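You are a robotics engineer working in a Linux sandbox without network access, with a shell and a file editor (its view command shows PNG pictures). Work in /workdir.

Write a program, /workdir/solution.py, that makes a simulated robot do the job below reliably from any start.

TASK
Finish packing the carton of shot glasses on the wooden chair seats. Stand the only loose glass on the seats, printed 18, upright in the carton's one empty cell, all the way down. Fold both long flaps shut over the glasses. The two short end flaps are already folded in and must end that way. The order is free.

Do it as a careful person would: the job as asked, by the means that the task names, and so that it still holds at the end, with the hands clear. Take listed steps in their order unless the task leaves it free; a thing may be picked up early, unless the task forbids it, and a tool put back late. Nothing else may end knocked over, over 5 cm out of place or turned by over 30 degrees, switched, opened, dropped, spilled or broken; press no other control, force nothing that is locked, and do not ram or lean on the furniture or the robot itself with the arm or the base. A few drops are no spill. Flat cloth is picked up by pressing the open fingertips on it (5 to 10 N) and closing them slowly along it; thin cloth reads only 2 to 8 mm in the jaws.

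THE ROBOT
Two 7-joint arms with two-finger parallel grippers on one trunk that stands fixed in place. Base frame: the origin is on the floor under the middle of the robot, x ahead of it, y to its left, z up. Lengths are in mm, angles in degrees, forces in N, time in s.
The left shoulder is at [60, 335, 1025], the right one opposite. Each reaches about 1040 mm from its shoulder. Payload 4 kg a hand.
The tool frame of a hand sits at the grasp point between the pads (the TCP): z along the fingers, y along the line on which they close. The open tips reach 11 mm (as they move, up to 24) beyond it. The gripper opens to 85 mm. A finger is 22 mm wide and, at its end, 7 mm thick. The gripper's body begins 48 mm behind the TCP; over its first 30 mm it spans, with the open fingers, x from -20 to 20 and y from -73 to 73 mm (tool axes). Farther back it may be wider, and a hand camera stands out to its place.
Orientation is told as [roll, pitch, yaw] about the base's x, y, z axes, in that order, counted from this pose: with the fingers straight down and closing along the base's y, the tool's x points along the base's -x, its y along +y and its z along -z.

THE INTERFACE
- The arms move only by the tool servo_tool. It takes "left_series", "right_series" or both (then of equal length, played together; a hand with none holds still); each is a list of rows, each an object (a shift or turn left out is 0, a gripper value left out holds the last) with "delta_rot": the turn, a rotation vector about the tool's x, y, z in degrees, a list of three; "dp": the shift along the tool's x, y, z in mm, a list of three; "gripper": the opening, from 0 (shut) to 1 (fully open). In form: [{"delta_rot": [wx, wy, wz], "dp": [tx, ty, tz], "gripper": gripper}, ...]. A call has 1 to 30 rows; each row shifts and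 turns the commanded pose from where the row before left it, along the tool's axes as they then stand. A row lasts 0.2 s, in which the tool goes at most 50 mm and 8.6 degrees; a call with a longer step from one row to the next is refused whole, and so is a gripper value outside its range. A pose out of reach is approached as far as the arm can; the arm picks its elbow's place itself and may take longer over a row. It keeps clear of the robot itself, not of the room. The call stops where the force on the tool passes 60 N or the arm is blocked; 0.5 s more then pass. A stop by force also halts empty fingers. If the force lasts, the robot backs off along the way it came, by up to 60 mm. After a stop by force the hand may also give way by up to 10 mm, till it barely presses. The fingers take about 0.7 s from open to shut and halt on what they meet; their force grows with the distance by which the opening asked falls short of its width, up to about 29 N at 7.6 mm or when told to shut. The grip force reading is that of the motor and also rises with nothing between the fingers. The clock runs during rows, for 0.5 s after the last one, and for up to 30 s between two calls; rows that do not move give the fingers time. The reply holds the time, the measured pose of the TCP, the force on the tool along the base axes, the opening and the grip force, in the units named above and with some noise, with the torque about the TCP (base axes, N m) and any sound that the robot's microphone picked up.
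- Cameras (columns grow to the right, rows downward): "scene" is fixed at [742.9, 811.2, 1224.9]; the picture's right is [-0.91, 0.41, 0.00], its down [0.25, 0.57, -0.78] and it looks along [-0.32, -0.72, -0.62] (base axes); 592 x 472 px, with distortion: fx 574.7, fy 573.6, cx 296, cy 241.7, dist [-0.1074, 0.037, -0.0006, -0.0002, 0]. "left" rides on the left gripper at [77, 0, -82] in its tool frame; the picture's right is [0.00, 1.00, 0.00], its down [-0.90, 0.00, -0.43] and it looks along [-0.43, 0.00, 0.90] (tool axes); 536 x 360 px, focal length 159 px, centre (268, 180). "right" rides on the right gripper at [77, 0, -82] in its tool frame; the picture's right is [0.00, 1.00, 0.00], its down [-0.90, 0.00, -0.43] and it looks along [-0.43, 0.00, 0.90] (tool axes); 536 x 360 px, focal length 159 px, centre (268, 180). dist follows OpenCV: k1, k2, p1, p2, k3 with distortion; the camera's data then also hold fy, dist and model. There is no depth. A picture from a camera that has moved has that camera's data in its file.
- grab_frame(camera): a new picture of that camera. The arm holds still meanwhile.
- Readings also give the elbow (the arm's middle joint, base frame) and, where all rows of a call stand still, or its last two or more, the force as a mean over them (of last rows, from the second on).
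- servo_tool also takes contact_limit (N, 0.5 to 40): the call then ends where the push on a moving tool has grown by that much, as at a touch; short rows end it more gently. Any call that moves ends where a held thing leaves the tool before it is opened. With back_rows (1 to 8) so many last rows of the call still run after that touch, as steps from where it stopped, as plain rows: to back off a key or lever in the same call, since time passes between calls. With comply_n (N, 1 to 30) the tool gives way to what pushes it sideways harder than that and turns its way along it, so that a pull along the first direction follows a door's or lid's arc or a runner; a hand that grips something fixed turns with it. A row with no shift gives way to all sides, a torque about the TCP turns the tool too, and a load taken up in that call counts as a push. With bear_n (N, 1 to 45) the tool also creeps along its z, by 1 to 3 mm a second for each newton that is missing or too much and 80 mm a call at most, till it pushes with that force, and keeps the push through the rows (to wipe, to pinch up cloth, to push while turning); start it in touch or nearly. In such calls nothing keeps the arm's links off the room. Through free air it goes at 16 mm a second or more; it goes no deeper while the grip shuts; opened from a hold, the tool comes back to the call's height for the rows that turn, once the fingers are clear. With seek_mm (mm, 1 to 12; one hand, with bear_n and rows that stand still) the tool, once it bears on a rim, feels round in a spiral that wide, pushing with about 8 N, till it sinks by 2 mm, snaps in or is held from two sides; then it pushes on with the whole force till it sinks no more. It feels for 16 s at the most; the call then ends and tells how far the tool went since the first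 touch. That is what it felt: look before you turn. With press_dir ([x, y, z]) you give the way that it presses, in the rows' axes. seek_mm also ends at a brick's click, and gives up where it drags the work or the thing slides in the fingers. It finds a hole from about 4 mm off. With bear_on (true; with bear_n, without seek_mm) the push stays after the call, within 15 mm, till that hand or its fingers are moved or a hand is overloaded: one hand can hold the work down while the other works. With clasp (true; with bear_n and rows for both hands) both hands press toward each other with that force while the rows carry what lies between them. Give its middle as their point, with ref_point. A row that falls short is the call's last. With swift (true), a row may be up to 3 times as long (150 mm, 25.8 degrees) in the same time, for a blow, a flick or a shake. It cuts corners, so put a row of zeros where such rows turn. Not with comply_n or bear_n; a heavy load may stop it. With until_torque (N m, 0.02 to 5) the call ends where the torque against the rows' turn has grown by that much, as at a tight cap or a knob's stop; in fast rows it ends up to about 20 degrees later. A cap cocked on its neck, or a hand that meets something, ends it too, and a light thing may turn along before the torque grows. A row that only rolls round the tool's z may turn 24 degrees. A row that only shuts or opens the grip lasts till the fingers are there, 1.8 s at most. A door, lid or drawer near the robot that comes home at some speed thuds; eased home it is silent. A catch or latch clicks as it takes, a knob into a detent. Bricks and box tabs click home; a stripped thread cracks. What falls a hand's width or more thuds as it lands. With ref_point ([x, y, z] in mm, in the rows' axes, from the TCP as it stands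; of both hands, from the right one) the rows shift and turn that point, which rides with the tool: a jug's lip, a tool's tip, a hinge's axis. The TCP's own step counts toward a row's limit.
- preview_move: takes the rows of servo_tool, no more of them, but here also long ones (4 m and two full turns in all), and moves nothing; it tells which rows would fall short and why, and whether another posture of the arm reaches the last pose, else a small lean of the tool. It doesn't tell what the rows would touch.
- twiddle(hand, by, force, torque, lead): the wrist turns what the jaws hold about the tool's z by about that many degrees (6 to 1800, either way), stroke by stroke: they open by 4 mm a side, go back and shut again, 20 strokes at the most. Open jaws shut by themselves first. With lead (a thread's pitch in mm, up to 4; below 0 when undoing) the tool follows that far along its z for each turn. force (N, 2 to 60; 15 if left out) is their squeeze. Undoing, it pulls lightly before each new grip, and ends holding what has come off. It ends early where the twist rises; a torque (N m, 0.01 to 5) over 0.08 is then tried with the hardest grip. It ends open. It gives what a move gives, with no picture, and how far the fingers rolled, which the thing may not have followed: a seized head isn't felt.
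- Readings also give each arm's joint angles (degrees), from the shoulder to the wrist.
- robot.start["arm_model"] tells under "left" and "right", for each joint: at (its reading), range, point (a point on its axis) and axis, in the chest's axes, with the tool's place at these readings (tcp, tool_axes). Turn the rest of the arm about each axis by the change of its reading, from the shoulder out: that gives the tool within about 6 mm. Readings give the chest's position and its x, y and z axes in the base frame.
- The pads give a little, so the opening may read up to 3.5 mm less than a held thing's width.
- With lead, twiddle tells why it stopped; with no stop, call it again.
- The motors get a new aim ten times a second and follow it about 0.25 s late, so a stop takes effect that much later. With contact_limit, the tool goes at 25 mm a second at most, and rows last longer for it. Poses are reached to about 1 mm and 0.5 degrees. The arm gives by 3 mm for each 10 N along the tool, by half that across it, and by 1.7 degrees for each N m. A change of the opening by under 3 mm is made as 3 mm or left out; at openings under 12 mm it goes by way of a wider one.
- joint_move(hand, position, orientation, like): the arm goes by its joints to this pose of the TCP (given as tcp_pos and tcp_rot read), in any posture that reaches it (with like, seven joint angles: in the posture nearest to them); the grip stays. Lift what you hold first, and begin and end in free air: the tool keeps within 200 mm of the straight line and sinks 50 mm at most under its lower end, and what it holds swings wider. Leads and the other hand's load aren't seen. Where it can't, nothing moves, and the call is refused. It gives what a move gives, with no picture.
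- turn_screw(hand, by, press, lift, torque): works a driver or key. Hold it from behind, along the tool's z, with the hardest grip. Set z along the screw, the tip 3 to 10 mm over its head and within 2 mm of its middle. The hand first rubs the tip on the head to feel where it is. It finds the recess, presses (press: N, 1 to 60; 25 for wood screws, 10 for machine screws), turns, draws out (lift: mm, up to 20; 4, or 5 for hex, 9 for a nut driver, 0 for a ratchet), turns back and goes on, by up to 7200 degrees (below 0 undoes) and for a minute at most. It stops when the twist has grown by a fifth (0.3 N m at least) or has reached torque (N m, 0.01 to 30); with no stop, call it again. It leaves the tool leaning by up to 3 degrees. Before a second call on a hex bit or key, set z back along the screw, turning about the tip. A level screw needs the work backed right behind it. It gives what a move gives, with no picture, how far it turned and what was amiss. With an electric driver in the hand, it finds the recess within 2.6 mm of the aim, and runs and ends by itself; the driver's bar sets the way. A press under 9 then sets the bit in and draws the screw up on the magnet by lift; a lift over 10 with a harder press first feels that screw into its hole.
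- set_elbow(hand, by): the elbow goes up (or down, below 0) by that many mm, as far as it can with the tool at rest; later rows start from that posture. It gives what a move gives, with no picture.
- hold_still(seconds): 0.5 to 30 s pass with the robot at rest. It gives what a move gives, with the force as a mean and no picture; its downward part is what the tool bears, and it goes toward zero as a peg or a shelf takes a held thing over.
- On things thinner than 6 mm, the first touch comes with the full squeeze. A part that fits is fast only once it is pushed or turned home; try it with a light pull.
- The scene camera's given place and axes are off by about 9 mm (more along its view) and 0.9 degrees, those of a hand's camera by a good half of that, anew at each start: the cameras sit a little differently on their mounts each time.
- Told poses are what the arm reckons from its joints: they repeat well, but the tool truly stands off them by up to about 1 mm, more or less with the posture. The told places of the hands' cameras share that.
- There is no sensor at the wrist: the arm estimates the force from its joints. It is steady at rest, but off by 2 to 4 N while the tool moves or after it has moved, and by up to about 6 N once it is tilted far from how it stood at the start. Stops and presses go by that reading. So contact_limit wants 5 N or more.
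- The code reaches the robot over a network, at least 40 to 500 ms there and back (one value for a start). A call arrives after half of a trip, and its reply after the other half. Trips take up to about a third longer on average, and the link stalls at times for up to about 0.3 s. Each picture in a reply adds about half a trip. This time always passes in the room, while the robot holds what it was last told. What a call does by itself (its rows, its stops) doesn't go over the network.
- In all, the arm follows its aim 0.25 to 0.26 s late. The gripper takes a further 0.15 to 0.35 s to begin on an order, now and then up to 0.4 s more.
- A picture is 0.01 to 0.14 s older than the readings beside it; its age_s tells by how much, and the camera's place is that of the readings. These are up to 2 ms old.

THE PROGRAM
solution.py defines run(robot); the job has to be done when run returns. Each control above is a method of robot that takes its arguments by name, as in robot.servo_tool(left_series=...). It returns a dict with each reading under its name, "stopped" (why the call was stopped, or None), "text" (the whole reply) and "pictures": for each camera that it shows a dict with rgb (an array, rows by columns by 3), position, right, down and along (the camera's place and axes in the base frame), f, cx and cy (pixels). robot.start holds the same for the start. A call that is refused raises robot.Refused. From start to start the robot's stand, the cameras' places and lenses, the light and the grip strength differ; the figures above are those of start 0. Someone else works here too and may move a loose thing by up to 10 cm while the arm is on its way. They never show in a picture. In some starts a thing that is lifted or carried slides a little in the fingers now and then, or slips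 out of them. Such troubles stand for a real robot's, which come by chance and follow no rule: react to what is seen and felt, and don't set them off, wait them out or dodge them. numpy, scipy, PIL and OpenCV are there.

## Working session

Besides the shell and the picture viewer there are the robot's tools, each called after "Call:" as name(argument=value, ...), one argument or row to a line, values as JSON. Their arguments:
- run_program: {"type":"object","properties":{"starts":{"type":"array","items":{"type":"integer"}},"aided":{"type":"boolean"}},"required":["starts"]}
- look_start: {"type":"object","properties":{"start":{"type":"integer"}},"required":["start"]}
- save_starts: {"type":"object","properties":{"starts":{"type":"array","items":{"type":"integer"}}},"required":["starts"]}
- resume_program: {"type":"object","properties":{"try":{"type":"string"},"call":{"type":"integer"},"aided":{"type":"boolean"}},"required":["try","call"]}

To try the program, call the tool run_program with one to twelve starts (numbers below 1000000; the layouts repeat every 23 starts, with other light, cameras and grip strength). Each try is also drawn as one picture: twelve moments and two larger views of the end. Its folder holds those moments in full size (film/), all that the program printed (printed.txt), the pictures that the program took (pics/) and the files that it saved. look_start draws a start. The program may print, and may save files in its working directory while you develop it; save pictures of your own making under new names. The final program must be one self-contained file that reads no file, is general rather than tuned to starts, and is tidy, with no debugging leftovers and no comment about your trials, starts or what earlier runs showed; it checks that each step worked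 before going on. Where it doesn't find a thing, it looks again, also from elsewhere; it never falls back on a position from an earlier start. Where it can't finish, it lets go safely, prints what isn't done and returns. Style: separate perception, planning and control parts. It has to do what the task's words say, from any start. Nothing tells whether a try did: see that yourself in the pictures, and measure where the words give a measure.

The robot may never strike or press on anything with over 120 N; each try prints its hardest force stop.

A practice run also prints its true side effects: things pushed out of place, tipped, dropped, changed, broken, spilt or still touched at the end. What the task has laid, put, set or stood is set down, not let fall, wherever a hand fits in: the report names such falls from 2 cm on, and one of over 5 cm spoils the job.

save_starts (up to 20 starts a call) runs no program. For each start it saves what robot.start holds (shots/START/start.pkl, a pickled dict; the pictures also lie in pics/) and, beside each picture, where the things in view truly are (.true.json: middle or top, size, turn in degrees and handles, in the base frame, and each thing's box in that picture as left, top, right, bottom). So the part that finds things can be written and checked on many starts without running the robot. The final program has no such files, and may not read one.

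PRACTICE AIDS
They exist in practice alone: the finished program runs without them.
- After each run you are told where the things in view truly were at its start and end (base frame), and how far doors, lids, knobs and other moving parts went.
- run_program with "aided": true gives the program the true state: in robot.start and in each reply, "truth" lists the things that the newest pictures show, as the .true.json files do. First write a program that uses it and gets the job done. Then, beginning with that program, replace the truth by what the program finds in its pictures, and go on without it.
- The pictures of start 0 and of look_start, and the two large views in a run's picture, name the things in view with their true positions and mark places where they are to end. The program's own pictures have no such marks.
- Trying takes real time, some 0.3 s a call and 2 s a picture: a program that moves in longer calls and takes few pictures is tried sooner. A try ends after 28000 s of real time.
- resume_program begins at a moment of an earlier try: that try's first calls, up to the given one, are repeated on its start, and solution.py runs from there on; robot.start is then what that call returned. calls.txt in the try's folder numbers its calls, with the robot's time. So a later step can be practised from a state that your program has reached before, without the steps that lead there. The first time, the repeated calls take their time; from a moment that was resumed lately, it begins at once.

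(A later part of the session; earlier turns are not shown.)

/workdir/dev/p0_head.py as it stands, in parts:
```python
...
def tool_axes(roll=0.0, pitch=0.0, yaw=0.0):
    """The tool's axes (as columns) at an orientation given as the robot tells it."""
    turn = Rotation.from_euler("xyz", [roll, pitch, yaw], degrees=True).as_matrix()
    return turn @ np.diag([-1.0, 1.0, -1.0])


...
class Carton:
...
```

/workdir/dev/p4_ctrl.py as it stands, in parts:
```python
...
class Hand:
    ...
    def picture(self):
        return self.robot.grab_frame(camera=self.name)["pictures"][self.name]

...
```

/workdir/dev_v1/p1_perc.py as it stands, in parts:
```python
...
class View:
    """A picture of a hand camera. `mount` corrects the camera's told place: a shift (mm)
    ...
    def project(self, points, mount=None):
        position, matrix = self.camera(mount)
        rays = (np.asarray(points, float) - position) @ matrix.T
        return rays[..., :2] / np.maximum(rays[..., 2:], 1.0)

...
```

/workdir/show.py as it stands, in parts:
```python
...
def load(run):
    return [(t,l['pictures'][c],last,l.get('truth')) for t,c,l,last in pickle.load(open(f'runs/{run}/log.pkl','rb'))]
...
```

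```bash
cd /workdir && cat dev/p2_perc.py; cat dev/p9_dev.py dev/p8_drop.py dev/p8_resume.py dev/load.py build.sh
```

```text
def on_wood(view, rim):
    """The share of what shows in and around a rim that looks like the varnished seat."""
    ring = rim_strokes()[:, 2]
    colour = view.sample(view.rgb, view.project(rim + np.array([0.6 * ring, 1.3 * ring])))
    red, _, blue = np.moveaxis(np.nan_to_num(colour), -1, 0)
    return float(np.mean(((red > 1.7 * blue) & (red > 70)) | (red > 200)))


def find_loose_glass(view, carton, around, half):
    """The middle of the rim of a glass standing on the seat, or None."""
    centre = at_height(around, carton.seat_z + GLASS_HEIGHT + RIM_LINE_Z)
    pitch = float(np.clip(0.7 * view.mm_per_pixel(centre), 0.8, 1.3))
    score, to_base = rim_map(view, centre, half, pitch)
    for _ in range(25):
        row, col = np.unravel_index(np.argmax(score), score.shape)
        if score[row, col] < 0.58:
            break
        cv2.circle(score, (int(col), int(row)), int(20 / pitch), 0.0, -1)
        guess = to_base(row, col)
        x, y, _ = np.abs(carton.to_local(guess))
        if (x < HALF_LENGTH + 15 and y < HALF_WIDTH + 15) or on_wood(view, guess) < 0.45:
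            continue
        rim, share = fit_rim([view], guess, np.array([10.0, 10.0, 0.1]))
        if share > 0.5:
            return rim
    return None


def find_held_rim(view, expected, axes):
    """The middle of the held glass's rim, which may have slid along the pads, or None."""
    strokes = rim_strokes()
    best, best_score = None, 0.0
    for slide_z in np.arange(-27.0, 10.0, 1.0):
        for slide_x in np.arange(-7.0, 7.5, 1.0):
            centre = expected + axes @ [slide_x, 0.0, slide_z]
            contrast = measure_lines(view, centre + strokes, -1, 0.5)[2]
            score = np.clip(contrast / 0.08, 0, 1).mean() - 0.012 * abs(slide_x)
            if score > best_score:
                best, best_score = centre, score
    if best_score < 0.4:
        return None
    rim, share = fit_rim([view], best, np.full(3, 1.5))
    return rim if share > 0.4 else None


def chroma(view, points):
    """How red and how yellow the points show, whatever their brightness."""
    colour = view.sample(cv2.GaussianBlur(view.rgb, (0, 0), 1.0), view.project(points))
    red, green, blue = np.moveaxis(colour, -1, 0)
    return np.stack([red - green, green - blue], axis=-1) / (red + green + blue + 20)[..., None]


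def level_patch(x, y, half_x, half_y, z):
    xs, ys = np.meshgrid(np.linspace(-half_x, half_x, 13), np.linspace(-half_y, half_y, 13))
    return np.stack([x + xs, y + ys, np.full_like(xs, z)], axis=-1)


def find_empty_cell(views, carton):
    """The cell that shows bare card (a glass turns that grey and orange), or None."""
    patches = carton.to_base([level_patch(x, y, 19, 19, DIVIDER_Z) for x, y in OPEN_CELLS])
    tint = np.nanmean([chroma(view, patches) for view in views], axis=(0, 2, 3))
    bare = tint[:, 1] - tint[:, 0]
    second, first = np.argsort(bare)[-2:]
    return OPEN_CELLS[first] if bare[first] - bare[second] > 0.012 else None


# ---- Flaps ---------------------------------------------------------------------------

def flap_outline(flap, inset):
    """Points along a flap's three free edges, `inset` within them."""
    half = HALF_LENGTH - 1 - inset
    long_edge = [flap.point(x, flap.width - inset) for x in np.linspace(-100, 100, 20)]
    ends = [flap.point(end, r) for end in (-half, half)
            for r in np.linspace(0.3, 0.92, 10) * flap.width]
    return np.array(long_edge + ends)


def flap_scores(view, carton, flaps):
    """For each flap, how well the view bears it out (0 to 1): the colour changes across its
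    outline, and its face is smooth card."""
    on = view.project(carton.to_base([flap_outline(flap, 0.0) for flap in flaps]))
    inward = view.project(carton.to_base([flap_outline(flap, 2.5) for flap in flaps])) - on
    inward *= 1.5 / np.maximum(np.linalg.norm(inward, axis=-1, keepdims=True), 1e-6)
    log_rgb = np.log(view.rgb + 20)
    step = np.abs(view.sample(log_rgb, on + inward) - view.sample(log_rgb, on - inward)).max(axis=-1)
    outline = np.nan_to_num(np.clip(step / 0.4, 0, 1), nan=0.5).mean(axis=1)

    end_flaps = carton.to_base([level_patch(x, 0, 12, 50, 0) for x in (-92, 92)])
    card = np.nanmedian(chroma(view, end_flaps).reshape(-1, 2), axis=0)
    face = carton.to_base([[flap.point(x, r * flap.width) for x in np.linspace(-95, 95, 12)
                            for r in (0.3, 0.5, 0.7, 0.9)] for flap in flaps])
    soft = cv2.GaussianBlur(view.shade, (0, 0), 1.0)
    rough = cv2.blur(np.abs(soft - cv2.GaussianBlur(soft, (0, 0), 2.0)), (3, 3))
    roughness = view.sample(rough, view.project(face))
    is_card = (np.linalg.norm(chroma(view, face) - card, axis=-1) < 0.05) & (roughness < 0.03)
    return outline * np.where(np.isnan(roughness), 0.7, is_card).mean(axis=1)


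def fit_flap(views, carton, side, width):
    """The flap at the angle that fits the views best, and its score."""
    flaps = [Flap(side, width, float(angle)) for angle in np.arange(0, 171, 1.5)]
    scores = np.mean([flap_scores(view, carton, flaps) for view in views], axis=0)
    return flaps[int(np.argmax(scores))], float(scores.max())


def find_flaps(views, carton):
    """Both long flaps, by side; the wide one may be on either."""
    options = [{side: fit_flap(views, carton, side, WIDE_FLAP if side == wide else NARROW_FLAP)
                for side in (-1, 1)} for wide in (-1, 1)]
    best = max(options, key=lambda fits: sum(score for _, score in fits.values()))
    return {side: flap for side, (flap, _) in best.items()}




# DEV ONLY
import pickle, sys, functools
_run=run
def run(robot):
    log=[];f=open('trace.txt','w')
    class Spy:
        Refused=robot.Refused; start=robot.start
        def __getattr__(s,n):
            def call(**kw):
                r=getattr(robot,n)(**kw)
                fr=sys._getframe(1);names=[]
                while fr and len(names)<6: names.append(fr.f_code.co_name);fr=fr.f_back
                tag='<'.join(x for x in names if x not in('_send','follow','picture','<listcomp>','do','run','look'))
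                log.append((n,tag,r)); h='left' if 'left_series' in kw else 'right'
                if n=='grab_frame': print(len(log),'pic',tag,file=f)
                else: print(len(log),tag,r['time_s'],h[0],r[h+'_tcp_pos'],r[h+'_tcp_rot'],'F',r[h+'_force'],'o',r[h+'_opening'],r[h+'_gripper_force'],(r['stopped'] or '')[:80],[k for k in r if 'sound' in k or 'short' in k or 'heard' in k],file=f)
                f.flush(); return r
            return call
    def watch(fn):
        @functools.wraps(fn)
        def w(*a,**k):
            r=fn(*a,**k)
            with np.printoptions(precision=1,suppress=True): print('   =',fn.__name__,r,file=f)
            return r
        return w
    G=globals()
    for n in('search_carton','fit_carton','find_loose_glass','find_empty_cell','find_flaps'): G[n]=watch(G[n])
    for n in('held_offset','is_seated','fold','track_carton'): setattr(Packing,n,watch(getattr(Packing,n)))
    mf=Packing.measure_flaps
    def m(self): mf(self); print('   = flaps',self.flaps,file=f)
    Packing.measure_flaps=m
    try: _run(Spy())
    finally: pickle.dump(log,open('log.pkl','wb'))


# DEV ONLY: let the glass go on the way, then take pictures
import os
def run(robot):
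    try: k=int(open('/workdir/dev/counter').read())
    except Exception: k=None
    rng=np.random.default_rng(int(abs(robot.start['pictures']['right']['rgb'].astype(int).sum())))
    job=Packing(robot); job.spot_carton(); job.survey(); h=job.right
    before=[job.look_from(p).picture for p in glass_lookouts(job.carton)]
    while not job.grasp(job.seek_glass()): pass
    high=carry_height(job.carton,job.flaps)
    y=rng.uniform(-240,-35); print('drop at',round(y))
    try:
        job.leave_seat(high,speed=100.)
        steps=list(h._rows([job.over_cell(high)],130.))
        if y<-212: h.set_opening(62)
        else:
            i=int(np.argmin([abs(job.carton.to_local(g[0])[1]-y) for _,g in steps]))
            steps[i][0]['gripper']=0.75
            rows,goals=zip(*steps[:i+3]); h._send(list(rows),goals[-1])
    except Stopped as e: print('REAL SLIP',e)
    r=robot.hold_still(seconds=2)
    h.move_to_height(high,opening=85)
    after=[job.look_from(p).picture for p in glass_lookouts(job.carton)+survey_poses(job.carton)[:3]]
    truth=robot.hold_still(seconds=0.5)['truth']
    pickle.dump(dict(before=before,after=after,truth=truth,top=job.carton.top,yaw=job.carton.yaw,mount=job.mount,
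                     flaps={s:(f.width,f.angle) for s,f in job.flaps.items()}),open('drop.pkl','wb'))
    for g in truth:
        if g['name']=='glass' and g['centre'][1]<400 and (g['tilt']>2 or abs(g['centre'][2]-416)>1):
            print('glass',np.round(job.carton.to_local(g['centre'])),g['centre'][2],'tilt',g['tilt'],'yaw',g['yaw'])


# DEV ONLY: start in the middle of an earlier try
_plain=run
def run(robot):
    start=dict(robot.hold_still(seconds=0.5))
    start['pictures']={n:robot.grab_frame(camera=n)['pictures'][n] for n in('right','left')}
    class R:
        Refused=robot.Refused
        def __getattr__(s,n): return start if n=='start' else getattr(robot,n)
    _plain(R())
import pickle,numpy as np,cv2,sys
sys.path.insert(0,'/workdir')
src=''.join(open(f'/workdir/dev/{n}.py').read() for n in('p0_head','p1_perc','p2_perc','p3_plan'))
exec(src)
def case(s):
    d=pickle.load(open(f'/workdir/runs/013_start{s}/drop.pkl','rb'))
    d['carton']=Carton(d['top'],d['yaw'])
    d['views']=[View(p,d['mount']) for p in d['after']]
    d['old']=[View(p,d['mount']) for p in d['before']]
    d['glass']=[g for g in d['truth'] if g['name']=='glass' and g['centre'][1]<400 and (g['tilt']>5 or abs(g['centre'][2]-416)>1.5)][0]
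    return d
#!/bin/bash
cd /workdir; cat dev/p0_head.py dev/p1_perc.py dev/p2_perc.py dev/p3_plan.py dev/p4_ctrl.py dev/p5_job.py > solution.py
[ -n "$1" -a "$1" != final ] && cat dev/$1 >> solution.py
[ "$1" = final ] || cat dev/p9_dev.py >> solution.py
python3 -m py_compile solution.py
```

Call:
resume_program(
  try="013_start1",
  call=48,
)

```text
start 1: the program ran to its end; ended at 117 s after 37 calls; force stops 0; side effects: none; picture: runs/015_start1/film.png
truly, at the start (base frame, mm): glass middle [440.0, -200.0, 413.0], turned 180.0 degrees; carton B second row middle cell top [463.0, 120.0, 385.0], turned 180.0 degrees; carton b wide flap middle [490.0, 18.0, 499.0], turned to 112.0 degrees (shut 0.0, open 170.0); carton b narrow flap middle [490.0, 216.0, 483.0], turned to 112.0 degrees (shut 0.0, open 170.0); ring light head middle [602.0, -335.0, 813.0], turned to 0.0 degrees (shut -55.0, open 8.0); right wooden chair middle [610.0, -239.0, 495.0], turned 178.0 degrees; ring light middle [628.0, -309.0, 556.0], turned 180.0 degrees; carton b near dust flap middle [399.0, 120.0, 450.0], turned to -0.0 degrees (shut 0.0, open 125.0); glass middle [463.0, 175.0, 416.0], turned 37.0 degrees; glass middle [408.0, 175.0, 416.0], turned 120.0 degrees; glass middle [518.0, 175.0, 416.0], turned -109.0 degrees; carton b far dust flap middle [581.0, 120.0, 450.0], turned to -0.0 degrees (shut 0.0, open 125.0); glass middle [573.0, 175.0, 416.0], turned 33.0 degrees; divider middle [490.0, 120.0, 413.0], turned 180.0 degrees; ring light power button middle [584.0, -322.0, 406.0], slid to -0.0 (shut 0.0, open 2.0); glass middle [408.0, 120.0, 416.0], turned -144.0 degrees
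truly, at the end (base frame, mm): glass middle [442.0, -156.0, 406.0], turned 179.0 degrees; carton B second row middle cell top [463.0, 120.0, 385.0], turned 180.0 degrees; carton b wide flap middle [490.0, 18.0, 499.0], turned to 112.0 degrees (shut 0.0, open 170.0); carton b narrow flap middle [490.0, 216.0, 483.0], turned to 112.0 degrees (shut 0.0, open 170.0); ring light head middle [602.0, -335.0, 813.0], turned to 0.1 degrees (shut -55.0, open 8.0); carton b near dust flap middle [399.0, 120.0, 450.0], turned to -0.0 degrees (shut 0.0, open 125.0); glass middle [408.0, 65.0, 416.0], turned -18.0 degrees; glass middle [408.0, 175.0, 416.0], turned 120.0 degrees; glass middle [463.0, 65.0, 416.0], turned -173.0 degrees; glass middle [463.0, 175.0, 416.0], turned 37.0 degrees; glass middle [518.0, 65.0, 416.0], turned -115.0 degrees; glass middle [518.0, 175.0, 416.0], turned -109.0 degrees; right wooden chair middle [610.0, -239.0, 495.0], turned 178.0 degrees; smallest bag pack middle [683.0, 325.0, 438.0]; glass middle [408.0, 120.0, 416.0], turned -144.0 degrees; ring light middle [628.0, -309.0, 556.0], turned 180.0 degrees
truly, parts that move: carton b wide flap turns from 0 (shut) to 170 (open) degrees: 112 at the start, 112 to 112 on the way, 112 at the end; carton b narrow flap turns from 0 (shut) to 170 (open) degrees: 112 at the start, 112 to 112 on the way, 112 at the end; ring light head turns from -55 (shut) to 8 (open) degrees: 0 at the start, 0 to 0.1 on the way, 0.1 at the end; carton b near dust flap turns from 0 (shut) to 125 (open) degrees: -0 at the start, -0 to -0 on the way, -0 at the end; carton b far dust flap turns from 0 (shut) to 125 (open) degrees: -0 at the start, -0 to -0 on the way, -0 at the end; ring light power button slides from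 0 (shut) to 2 (open) mm: -0 at the start, -0 to -0 on the way, -0 at the end
The glass slipped out (stopped in row 11 (right hand): the held thing left the tool; the commanded pose is now the measured one); looking for it.
Stopped: no glass was found standing on the seats.
Not done: the glass is not in its cell; the long flaps are not both shut.
```

```bash
cd /workdir && cat runs/015_start1/trace.txt | cut -c1-230 | sed -n '24,48p'; for d in runs/0*; do [ -f $d/trace.txt ] && echo "$d $(grep -E 'set_opening<grasp|leave_seat<carry|move<set_down' $d/trace.txt | awk '{ s=$0; sub(/.*\] o /,"",s); split(s,a," "); printf "%s:%s/%s%s  ", substr($2,1,8), a[1], a[2], (s ~ /left the tool/ ? " SLIP":"") }')"; done
```

```text
18 pic look_from<seek_glass<pack_glass
   = find_loose_glass [445.2 -95.5 443.9]
19 move<seek_glass<pack_glass 92.2 r [446.1, -92.7, 490.6] [0.2, 0.1, 0.0] F [-1.0, 0.3, 0.0] o 85.1 0.0  []
20 move<grasp<pack_glass 93.0 r [444.9, -95.5, 490.7] [0.2, 0.0, 0.0] F [-0.4, -0.2, -0.3] o 85.1 0.0  []
21 pic grasp<pack_glass
   = find_loose_glass [446.4 -95.8 443.1]
22 feel_down<grasp<pack_glass 95.7 r [446.4, -95.3, 455.8] [-0.1, -0.2, 0.3] F [0.8, -0.7, -0.6] o 85.1 0.1  []
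23 pic grasp<pack_glass
   = find_loose_glass [445.9 -96.2 443.4]
24 set_opening<grasp<pack_glass 97.5 r [445.8, -96.1, 455.9] [-0.1, -0.2, 0.2] F [0.2, -0.2, -0.3] o 50.4 23.7  []
25 move<leave_seat<carry<pack_glass 100.1 r [446.0, -92.4, 609.0] [-0.1, -0.2, 0.2] F [0.2, -0.4, -0.9] o 25.6 0.1 stopped in row 11 (right hand): the held thing left the tool; the commanded pose ['heard']
26 move<move_to_height<after_slip<pack_glass 101.8 r [446.3, -92.4, 608.9] [-0.1, -0.2, 0.2] F [0.3, -0.3, -0.9] o 85.1 0.0  []
27 after_slip<pack_glass 103.9 r [446.3, -92.4, 608.9] [-0.1, -0.2, 0.2] F [0.3, -0.3, -0.9] o 85.1 0.2  []
28 move<look_from<seek_glass<pack_glass 105.9 r [461.1, -84.5, 601.6] [-0.2, -0.1, -44.9] F [-0.3, -0.9, -0.8] o 85.1 0.1  []
29 pic look_from<seek_glass<pack_glass
   = find_loose_glass None
30 move<look_from<seek_glass<pack_glass 108.4 r [401.6, -170.6, 602.1] [0.2, -0.2, 0.5] F [0.0, 0.3, -1.1] o 85.1 0.1  []
31 pic look_from<seek_glass<pack_glass
   = find_loose_glass None
32 move<look_from<seek_glass<pack_glass 110.6 r [521.1, -50.4, 601.5] [-0.1, 0.2, 0.3] F [-1.3, -0.5, -0.2] o 85.1 0.0  []
33 pic look_from<seek_glass<pack_glass
   = find_loose_glass None
34 move<look_from<seek_glass<pack_glass 113.0 r [470.8, 80.2, 671.8] [-0.1, 0.0, 0.2] F [0.4, -0.8, -0.4] o 85.1 0.0  []
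35 pic look_from<seek_glass<pack_glass
   = find_loose_glass None
runs/007_start1 set_open:50.4/23.9  move<lea:50.4/24.0  
runs/008_start23 set_open:50.3/37.7  move<lea:50.3/38.2  
runs/008_start24 set_open:50.3/41.8  move<lea:50.3/41.9  
runs/008_start25 set_open:50.4/30.9  move<lea:50.0/30.5  
runs/008_start26 set_open:50.4/33.7  move<lea:50.4/33.9  
runs/008_start27 set_open:50.3/40.8  move<lea:50.3/40.5  
runs/008_start28 set_open:50.3/36.2  move<lea:50.3/35.3  
runs/008_start29 set_open:50.4/33.7  move<lea:50.4/33.8  
runs/008_start30 set_open:50.4/28.4  move<lea:50.4/28.7  
runs/008_start31 set_open:50.3/38.8  move<lea:50.3/39.2  
runs/008_start32 set_open:50.4/22.5  move<lea:50.4/22.9  
runs/009_start0 set_open:50.4/29.2  move<lea:50.4/29.1  
runs/009_start2 set_open:50.4/27.7  move<lea:50.4/27.8  
runs/009_start24 set_open:50.3/41.7  move<lea:50.3/42.0  
runs/009_start3 set_open:50.4/44.8  move<lea:50.4/45.0  
runs/009_start4 set_open:50.4/19.9  move<lea:50.4/19.6  
runs/009_start5 set_open:50.5/31.1  move<lea:50.5/30.6  
runs/010_start0 set_open:50.4/29.1  move<set:50.4/29.0  set_open:50.4/28.9  move<lea:50.4/29.0  
runs/010_start1 
runs/010_start2 set_open:50.4/28.0  move<set:50.4/28.3  set_open:50.4/27.5  move<lea:50.4/27.9  
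runs/011_start33 set_open:50.4/39.3  move<lea:50.4/40.0  
runs/011_start34 set_open:50.4/19.6  move<lea:50.4/19.7  
runs/011_start35 set_open:50.4/24.2  move<lea:50.4/23.9  
runs/011_start36 set_open:50.4/33.6  move<lea:50.4/33.5  
runs/011_start37 set_open:50.4/36.1  move<lea:50.4/35.5  
runs/011_start38 set_open:50.5/21.7  move<lea:50.5/21.3  
runs/011_start39 set_open:50.3/21.5  move<lea:50.3/21.7  
runs/011_start40 set_open:50.3/35.5  move<lea:50.0/35.5  
runs/011_start41 set_open:50.4/31.3  move<lea:50.4/31.4  
runs/011_start42 set_open:50.4/42.8  move<lea:50.4/42.5  
runs/011_start43 set_open:50.4/34.2  move<lea:50.4/34.1  
runs/011_start44 set_open:50.6/42.1  move<lea:50.6/42.5  
runs/012_start0 set_open:50.4/28.5  move<lea:50.4/28.5  
runs/012_start1 set_open:50.4/23.9  move<set:50.4/23.8  set_open:50.4/23.6  move<lea:50.4/23.2  
runs/012_start2 set_open:49.2/27.6  move<set:48.8/27.6  set_open:48.8/27.6  move<lea:48.8/28.1  
runs/013_start0 set_open:50.4/29.1  
runs/013_start1 set_open:50.4/23.9  
runs/013_start10 set_open:50.5/21.0  
runs/013_start11 set_open:50.4/38.3  
runs/013_start12 set_open:50.5/29.7  
runs/013_start3 set_open:50.4/45.3  
runs/013_start4 set_open:50.4/20.0  
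runs/013_start5 set_open:50.5/31.2  
runs/013_start6 set_open:50.1/43.9  
runs/013_start7 set_open:50.4/37.7  
runs/013_start8 set_open:50.4/45.2  
runs/013_start9 set_open:50.4/41.8  
runs/014_start1 set_open:50.4/23.8  move<lea:25.6/0.1 SLIP  set_open:50.4/23.7  move<lea:25.3/0.0 SLIP  
runs/015_start1 set_open:50.4/23.7  move<lea:25.6/0.1 SLIP  
```

View /workdir/runs/015_start1/film.png

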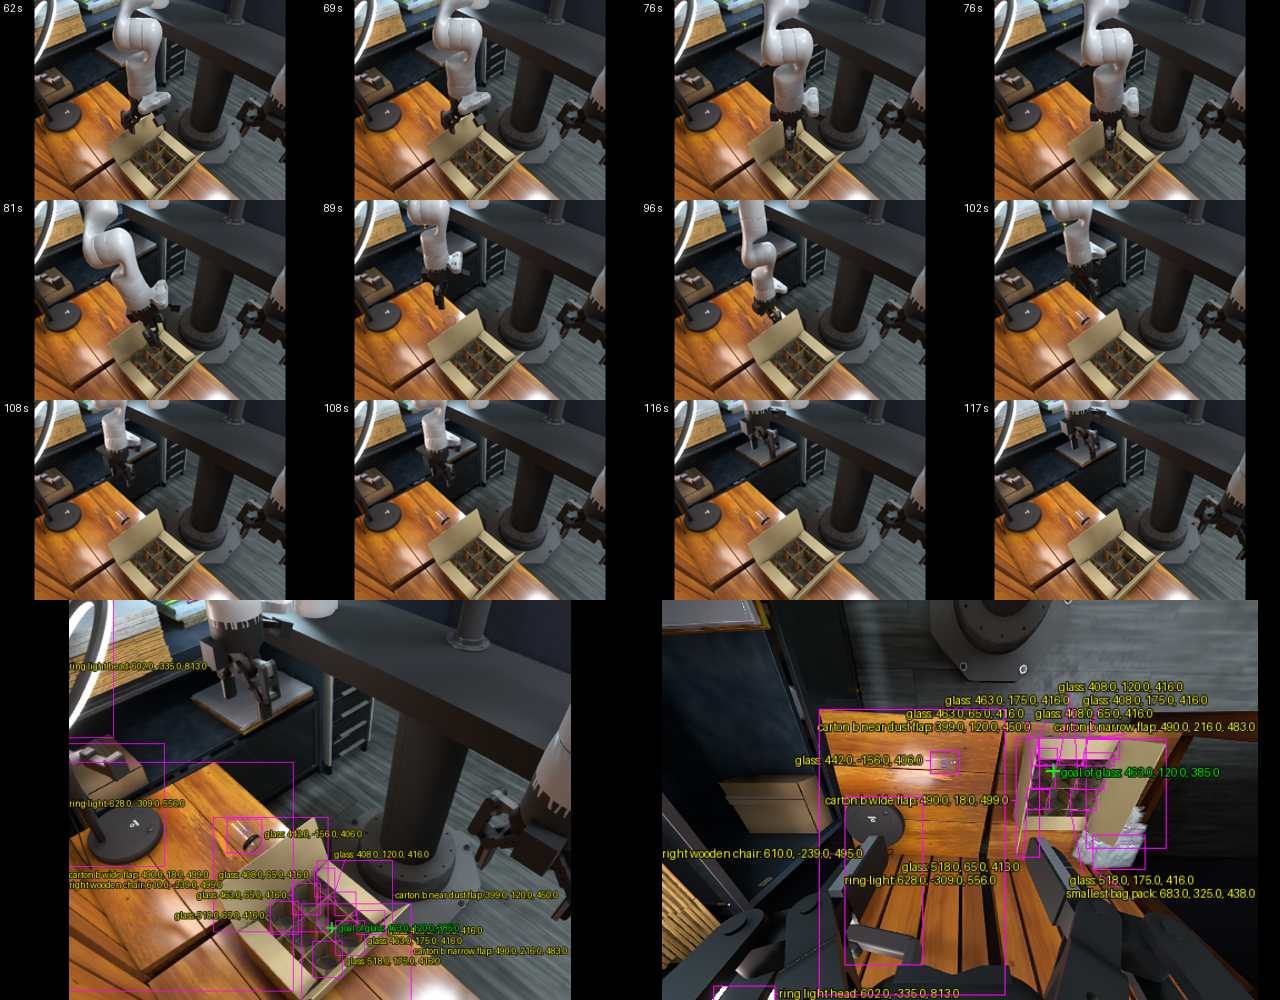

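```bash
cd /workdir && python3 - <<'E'
import json,glob
t=json.load(open(sorted(glob.glob('shots/0/pics/*right*.true.json'))[0]))
for g in (t if isinstance(t,list) else t['things']):
    print({k:v for k,v in g.items()}) if g['name'] in('glass','right wooden chair','ring light') else print(g['name'],g.get('centre'),g.get('size'))
E
cat > dev/lying.py <<'E'
exec(open('/workdir/dev/load.py').read())
import re
def last_views(run,n=4):
    log=pickle.load(open(f'/workdir/runs/{run}/log.pkl','rb'))
    pics=[r['pictures']['right'] for k,tag,r in log if k=='grab_frame' and 'seek_glass' in tag][-n:]
    m=re.findall(r'fit_carton \(Carton\(top=array\((.*?)\), yaw=(.*?)\), array\((.*?)\)',open(f'/workdir/runs/{run}/trace.txt').read())[0]
    return [View(p,np.array(eval(m[2]))) for p in pics],Carton(np.array(eval(m[0])),float(m[1]))
def crop(v,p,h=45,s=4):
    u,w=v.project(np.array(p,float)); M=np.float32([[s,0,(h-u)*s],[0,s,(h-w)*s]])
    return cv2.warpAffine(v.picture['rgb'],M,(2*h*s,2*h*s),flags=cv2.INTER_CUBIC)
E
python3 - <<'E'
exec(open('/workdir/dev/lying.py').read())
rows=[]
for run,p in(('015_start1',(442,-156,406)),('014_start1',(433,-32,406)),('010_start2',(507,-45,406))):
    vs,c=last_views(run); rows.append(np.hstack([crop(v,p) for v in vs]))
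cv2.imwrite('v/lying.png',np.vstack(rows)[...,::-1])
E
```

```text
{'name': 'glass', 'centre': [490.0, -250.0, 413.0], 'size': [51.0, 51.0, 62.0], 'yaw': 180.0, 'tilt': 0, 'foot_top_z': [382.0, 444.0], 'box': [213, 113, 239, 137]}
carton b wide flap [540.0, -32.0, 499.0] None
carton b narrow flap [540.0, 166.0, 483.0] None
ring light head [652.0, -385.0, 813.0] None
carton b near dust flap [449.0, 70.0, 450.0] None
{'name': 'glass', 'centre': [458.0, 125.0, 416.0], 'size': [51.0, 51.0, 62.0], 'yaw': 120.0, 'tilt': 0, 'foot_top_z': [385.0, 447.0], 'box': [382, 109, 412, 124]}
{'name': 'glass', 'centre': [513.0, 125.0, 416.0], 'size': [51.0, 51.0, 62.0], 'yaw': 37.0, 'tilt': 0, 'foot_top_z': [385.0, 447.0], 'box': [375, 125, 402, 149]}
{'name': 'glass', 'centre': [568.0, 125.0, 416.0], 'size': [51.0, 51.0, 62.0], 'yaw': -109.0, 'tilt': 0, 'foot_top_z': [385.0, 447.0], 'box': [369, 150, 394, 171]}
{'name': 'glass', 'centre': [458.0, 70.0, 416.0], 'size': [51.0, 51.0, 62.0], 'yaw': -144.0, 'tilt': 0, 'foot_top_z': [385.0, 447.0], 'box': [357, 117, 382, 124]}
divider [540.0, 70.0, 413.0] [216.0, 161.0, 56.0]
{'name': 'glass', 'centre': [623.0, 125.0, 416.0], 'size': [51.0, 51.0, 62.0], 'yaw': 33.0, 'tilt': 0, 'foot_top_z': [385.0, 447.0], 'box': [365, 171, 386, 182]}
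carton b far dust flap [631.0, 70.0, 450.0] None
carton [540.0, 70.0, 416.0] [224.0, 169.0, 69.0]
{'name': 'glass', 'centre': [568.0, 70.0, 416.0], 'size': [51.0, 51.0, 62.0], 'yaw': -118.0, 'tilt': 0, 'foot_top_z': [385.0, 447.0], 'box': [347, 149, 371, 171]}
smallest bag pack [733.0, 275.0, 438.0] None
short bag pack [720.0, 270.0, 422.0] [126.0, 150.0, 16.0]
```

View /workdir/v/lying.png

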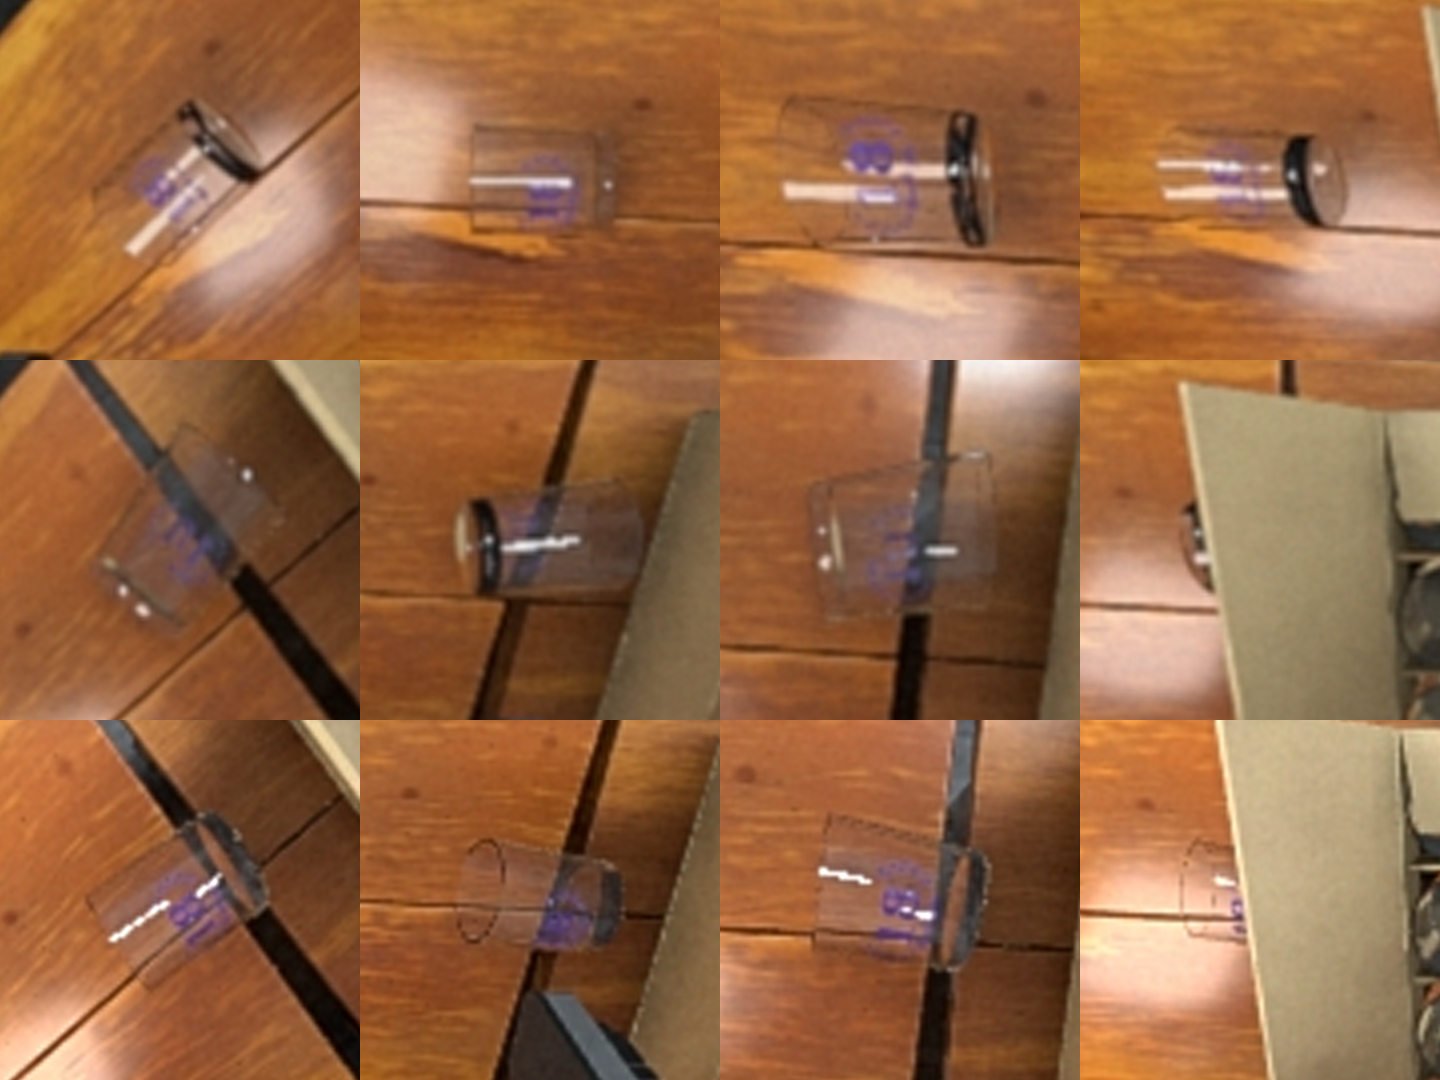

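```bash
cd /workdir
cp -r dev dev_v2; cat start0/pics/000_scene.json | head -c 900; python3 - <<'E'
exec(open('/workdir/dev/load.py').read())
import json
out=[]
for s in (0,3,5,7):
    st=pickle.load(open(f'/workdir/shots/{s}/start.pkl','rb'))
    p=st['pictures']['scene']; im=cv2.resize(p['rgb'],None,fx=3,fy=3,interpolation=cv2.INTER_CUBIC)
    R=np.array([p['right'],p['down'],p['along']])
    def pr(P):
        uv,_=cv2.projectPoints((np.array(P,float)-p['position'])@R.T,np.zeros(3),np.zeros(3),np.array([[p['f'],0,p['cx']],[0,p['fy'],p['cy']],[0,0,1]]),np.array(p['dist'],float))
        return uv[:,0]*3
    for h in('left','right'):
        A=tool_axes(*st[h+'_tcp_rot']); T=np.array(st[h+'_tcp_pos'])
        def box(x0,x1,y0,y1,z0,z1,c):
            P=np.array([[x,y,z] for x in(x0,x1) for y in(y0,y1) for z in(z0,z1)])
            q=pr(T+P@A.T).astype(int)
            for i in range(8):
                for b in(1,2,4):
                    if not i&b: cv2.line(im,tuple(q[i].tolist()),tuple(q[i|b].tolist()),c,1)
        box(-20,20,-73,73,-78,-48,(0,255,0)); box(55,100,-45,45,-115,-70,(255,0,0)); box(-11,11,-50,50,-48,11,(0,255,255)); box(-45,45,-45,45,-310,-130,(255,255,0))
    out.append(im)
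cv2.imwrite('/workdir/v/hand.png',out[0][...,::-1])
E
```

```text
{"position": [742.9, 811.2, 1224.9], "right": [-0.9139, 0.406, 0.0], "down": [0.2516, 0.5664, -0.7848], "along": [-0.3186, -0.7172, -0.6198], "f": 574.7, "cx": 296.0, "cy": 241.7, "fy": 573.6, "dist": [-0.1074, 0.037, -0.0006, -0.0002, 0], "model": "radial", "age_s": 0.025}
```

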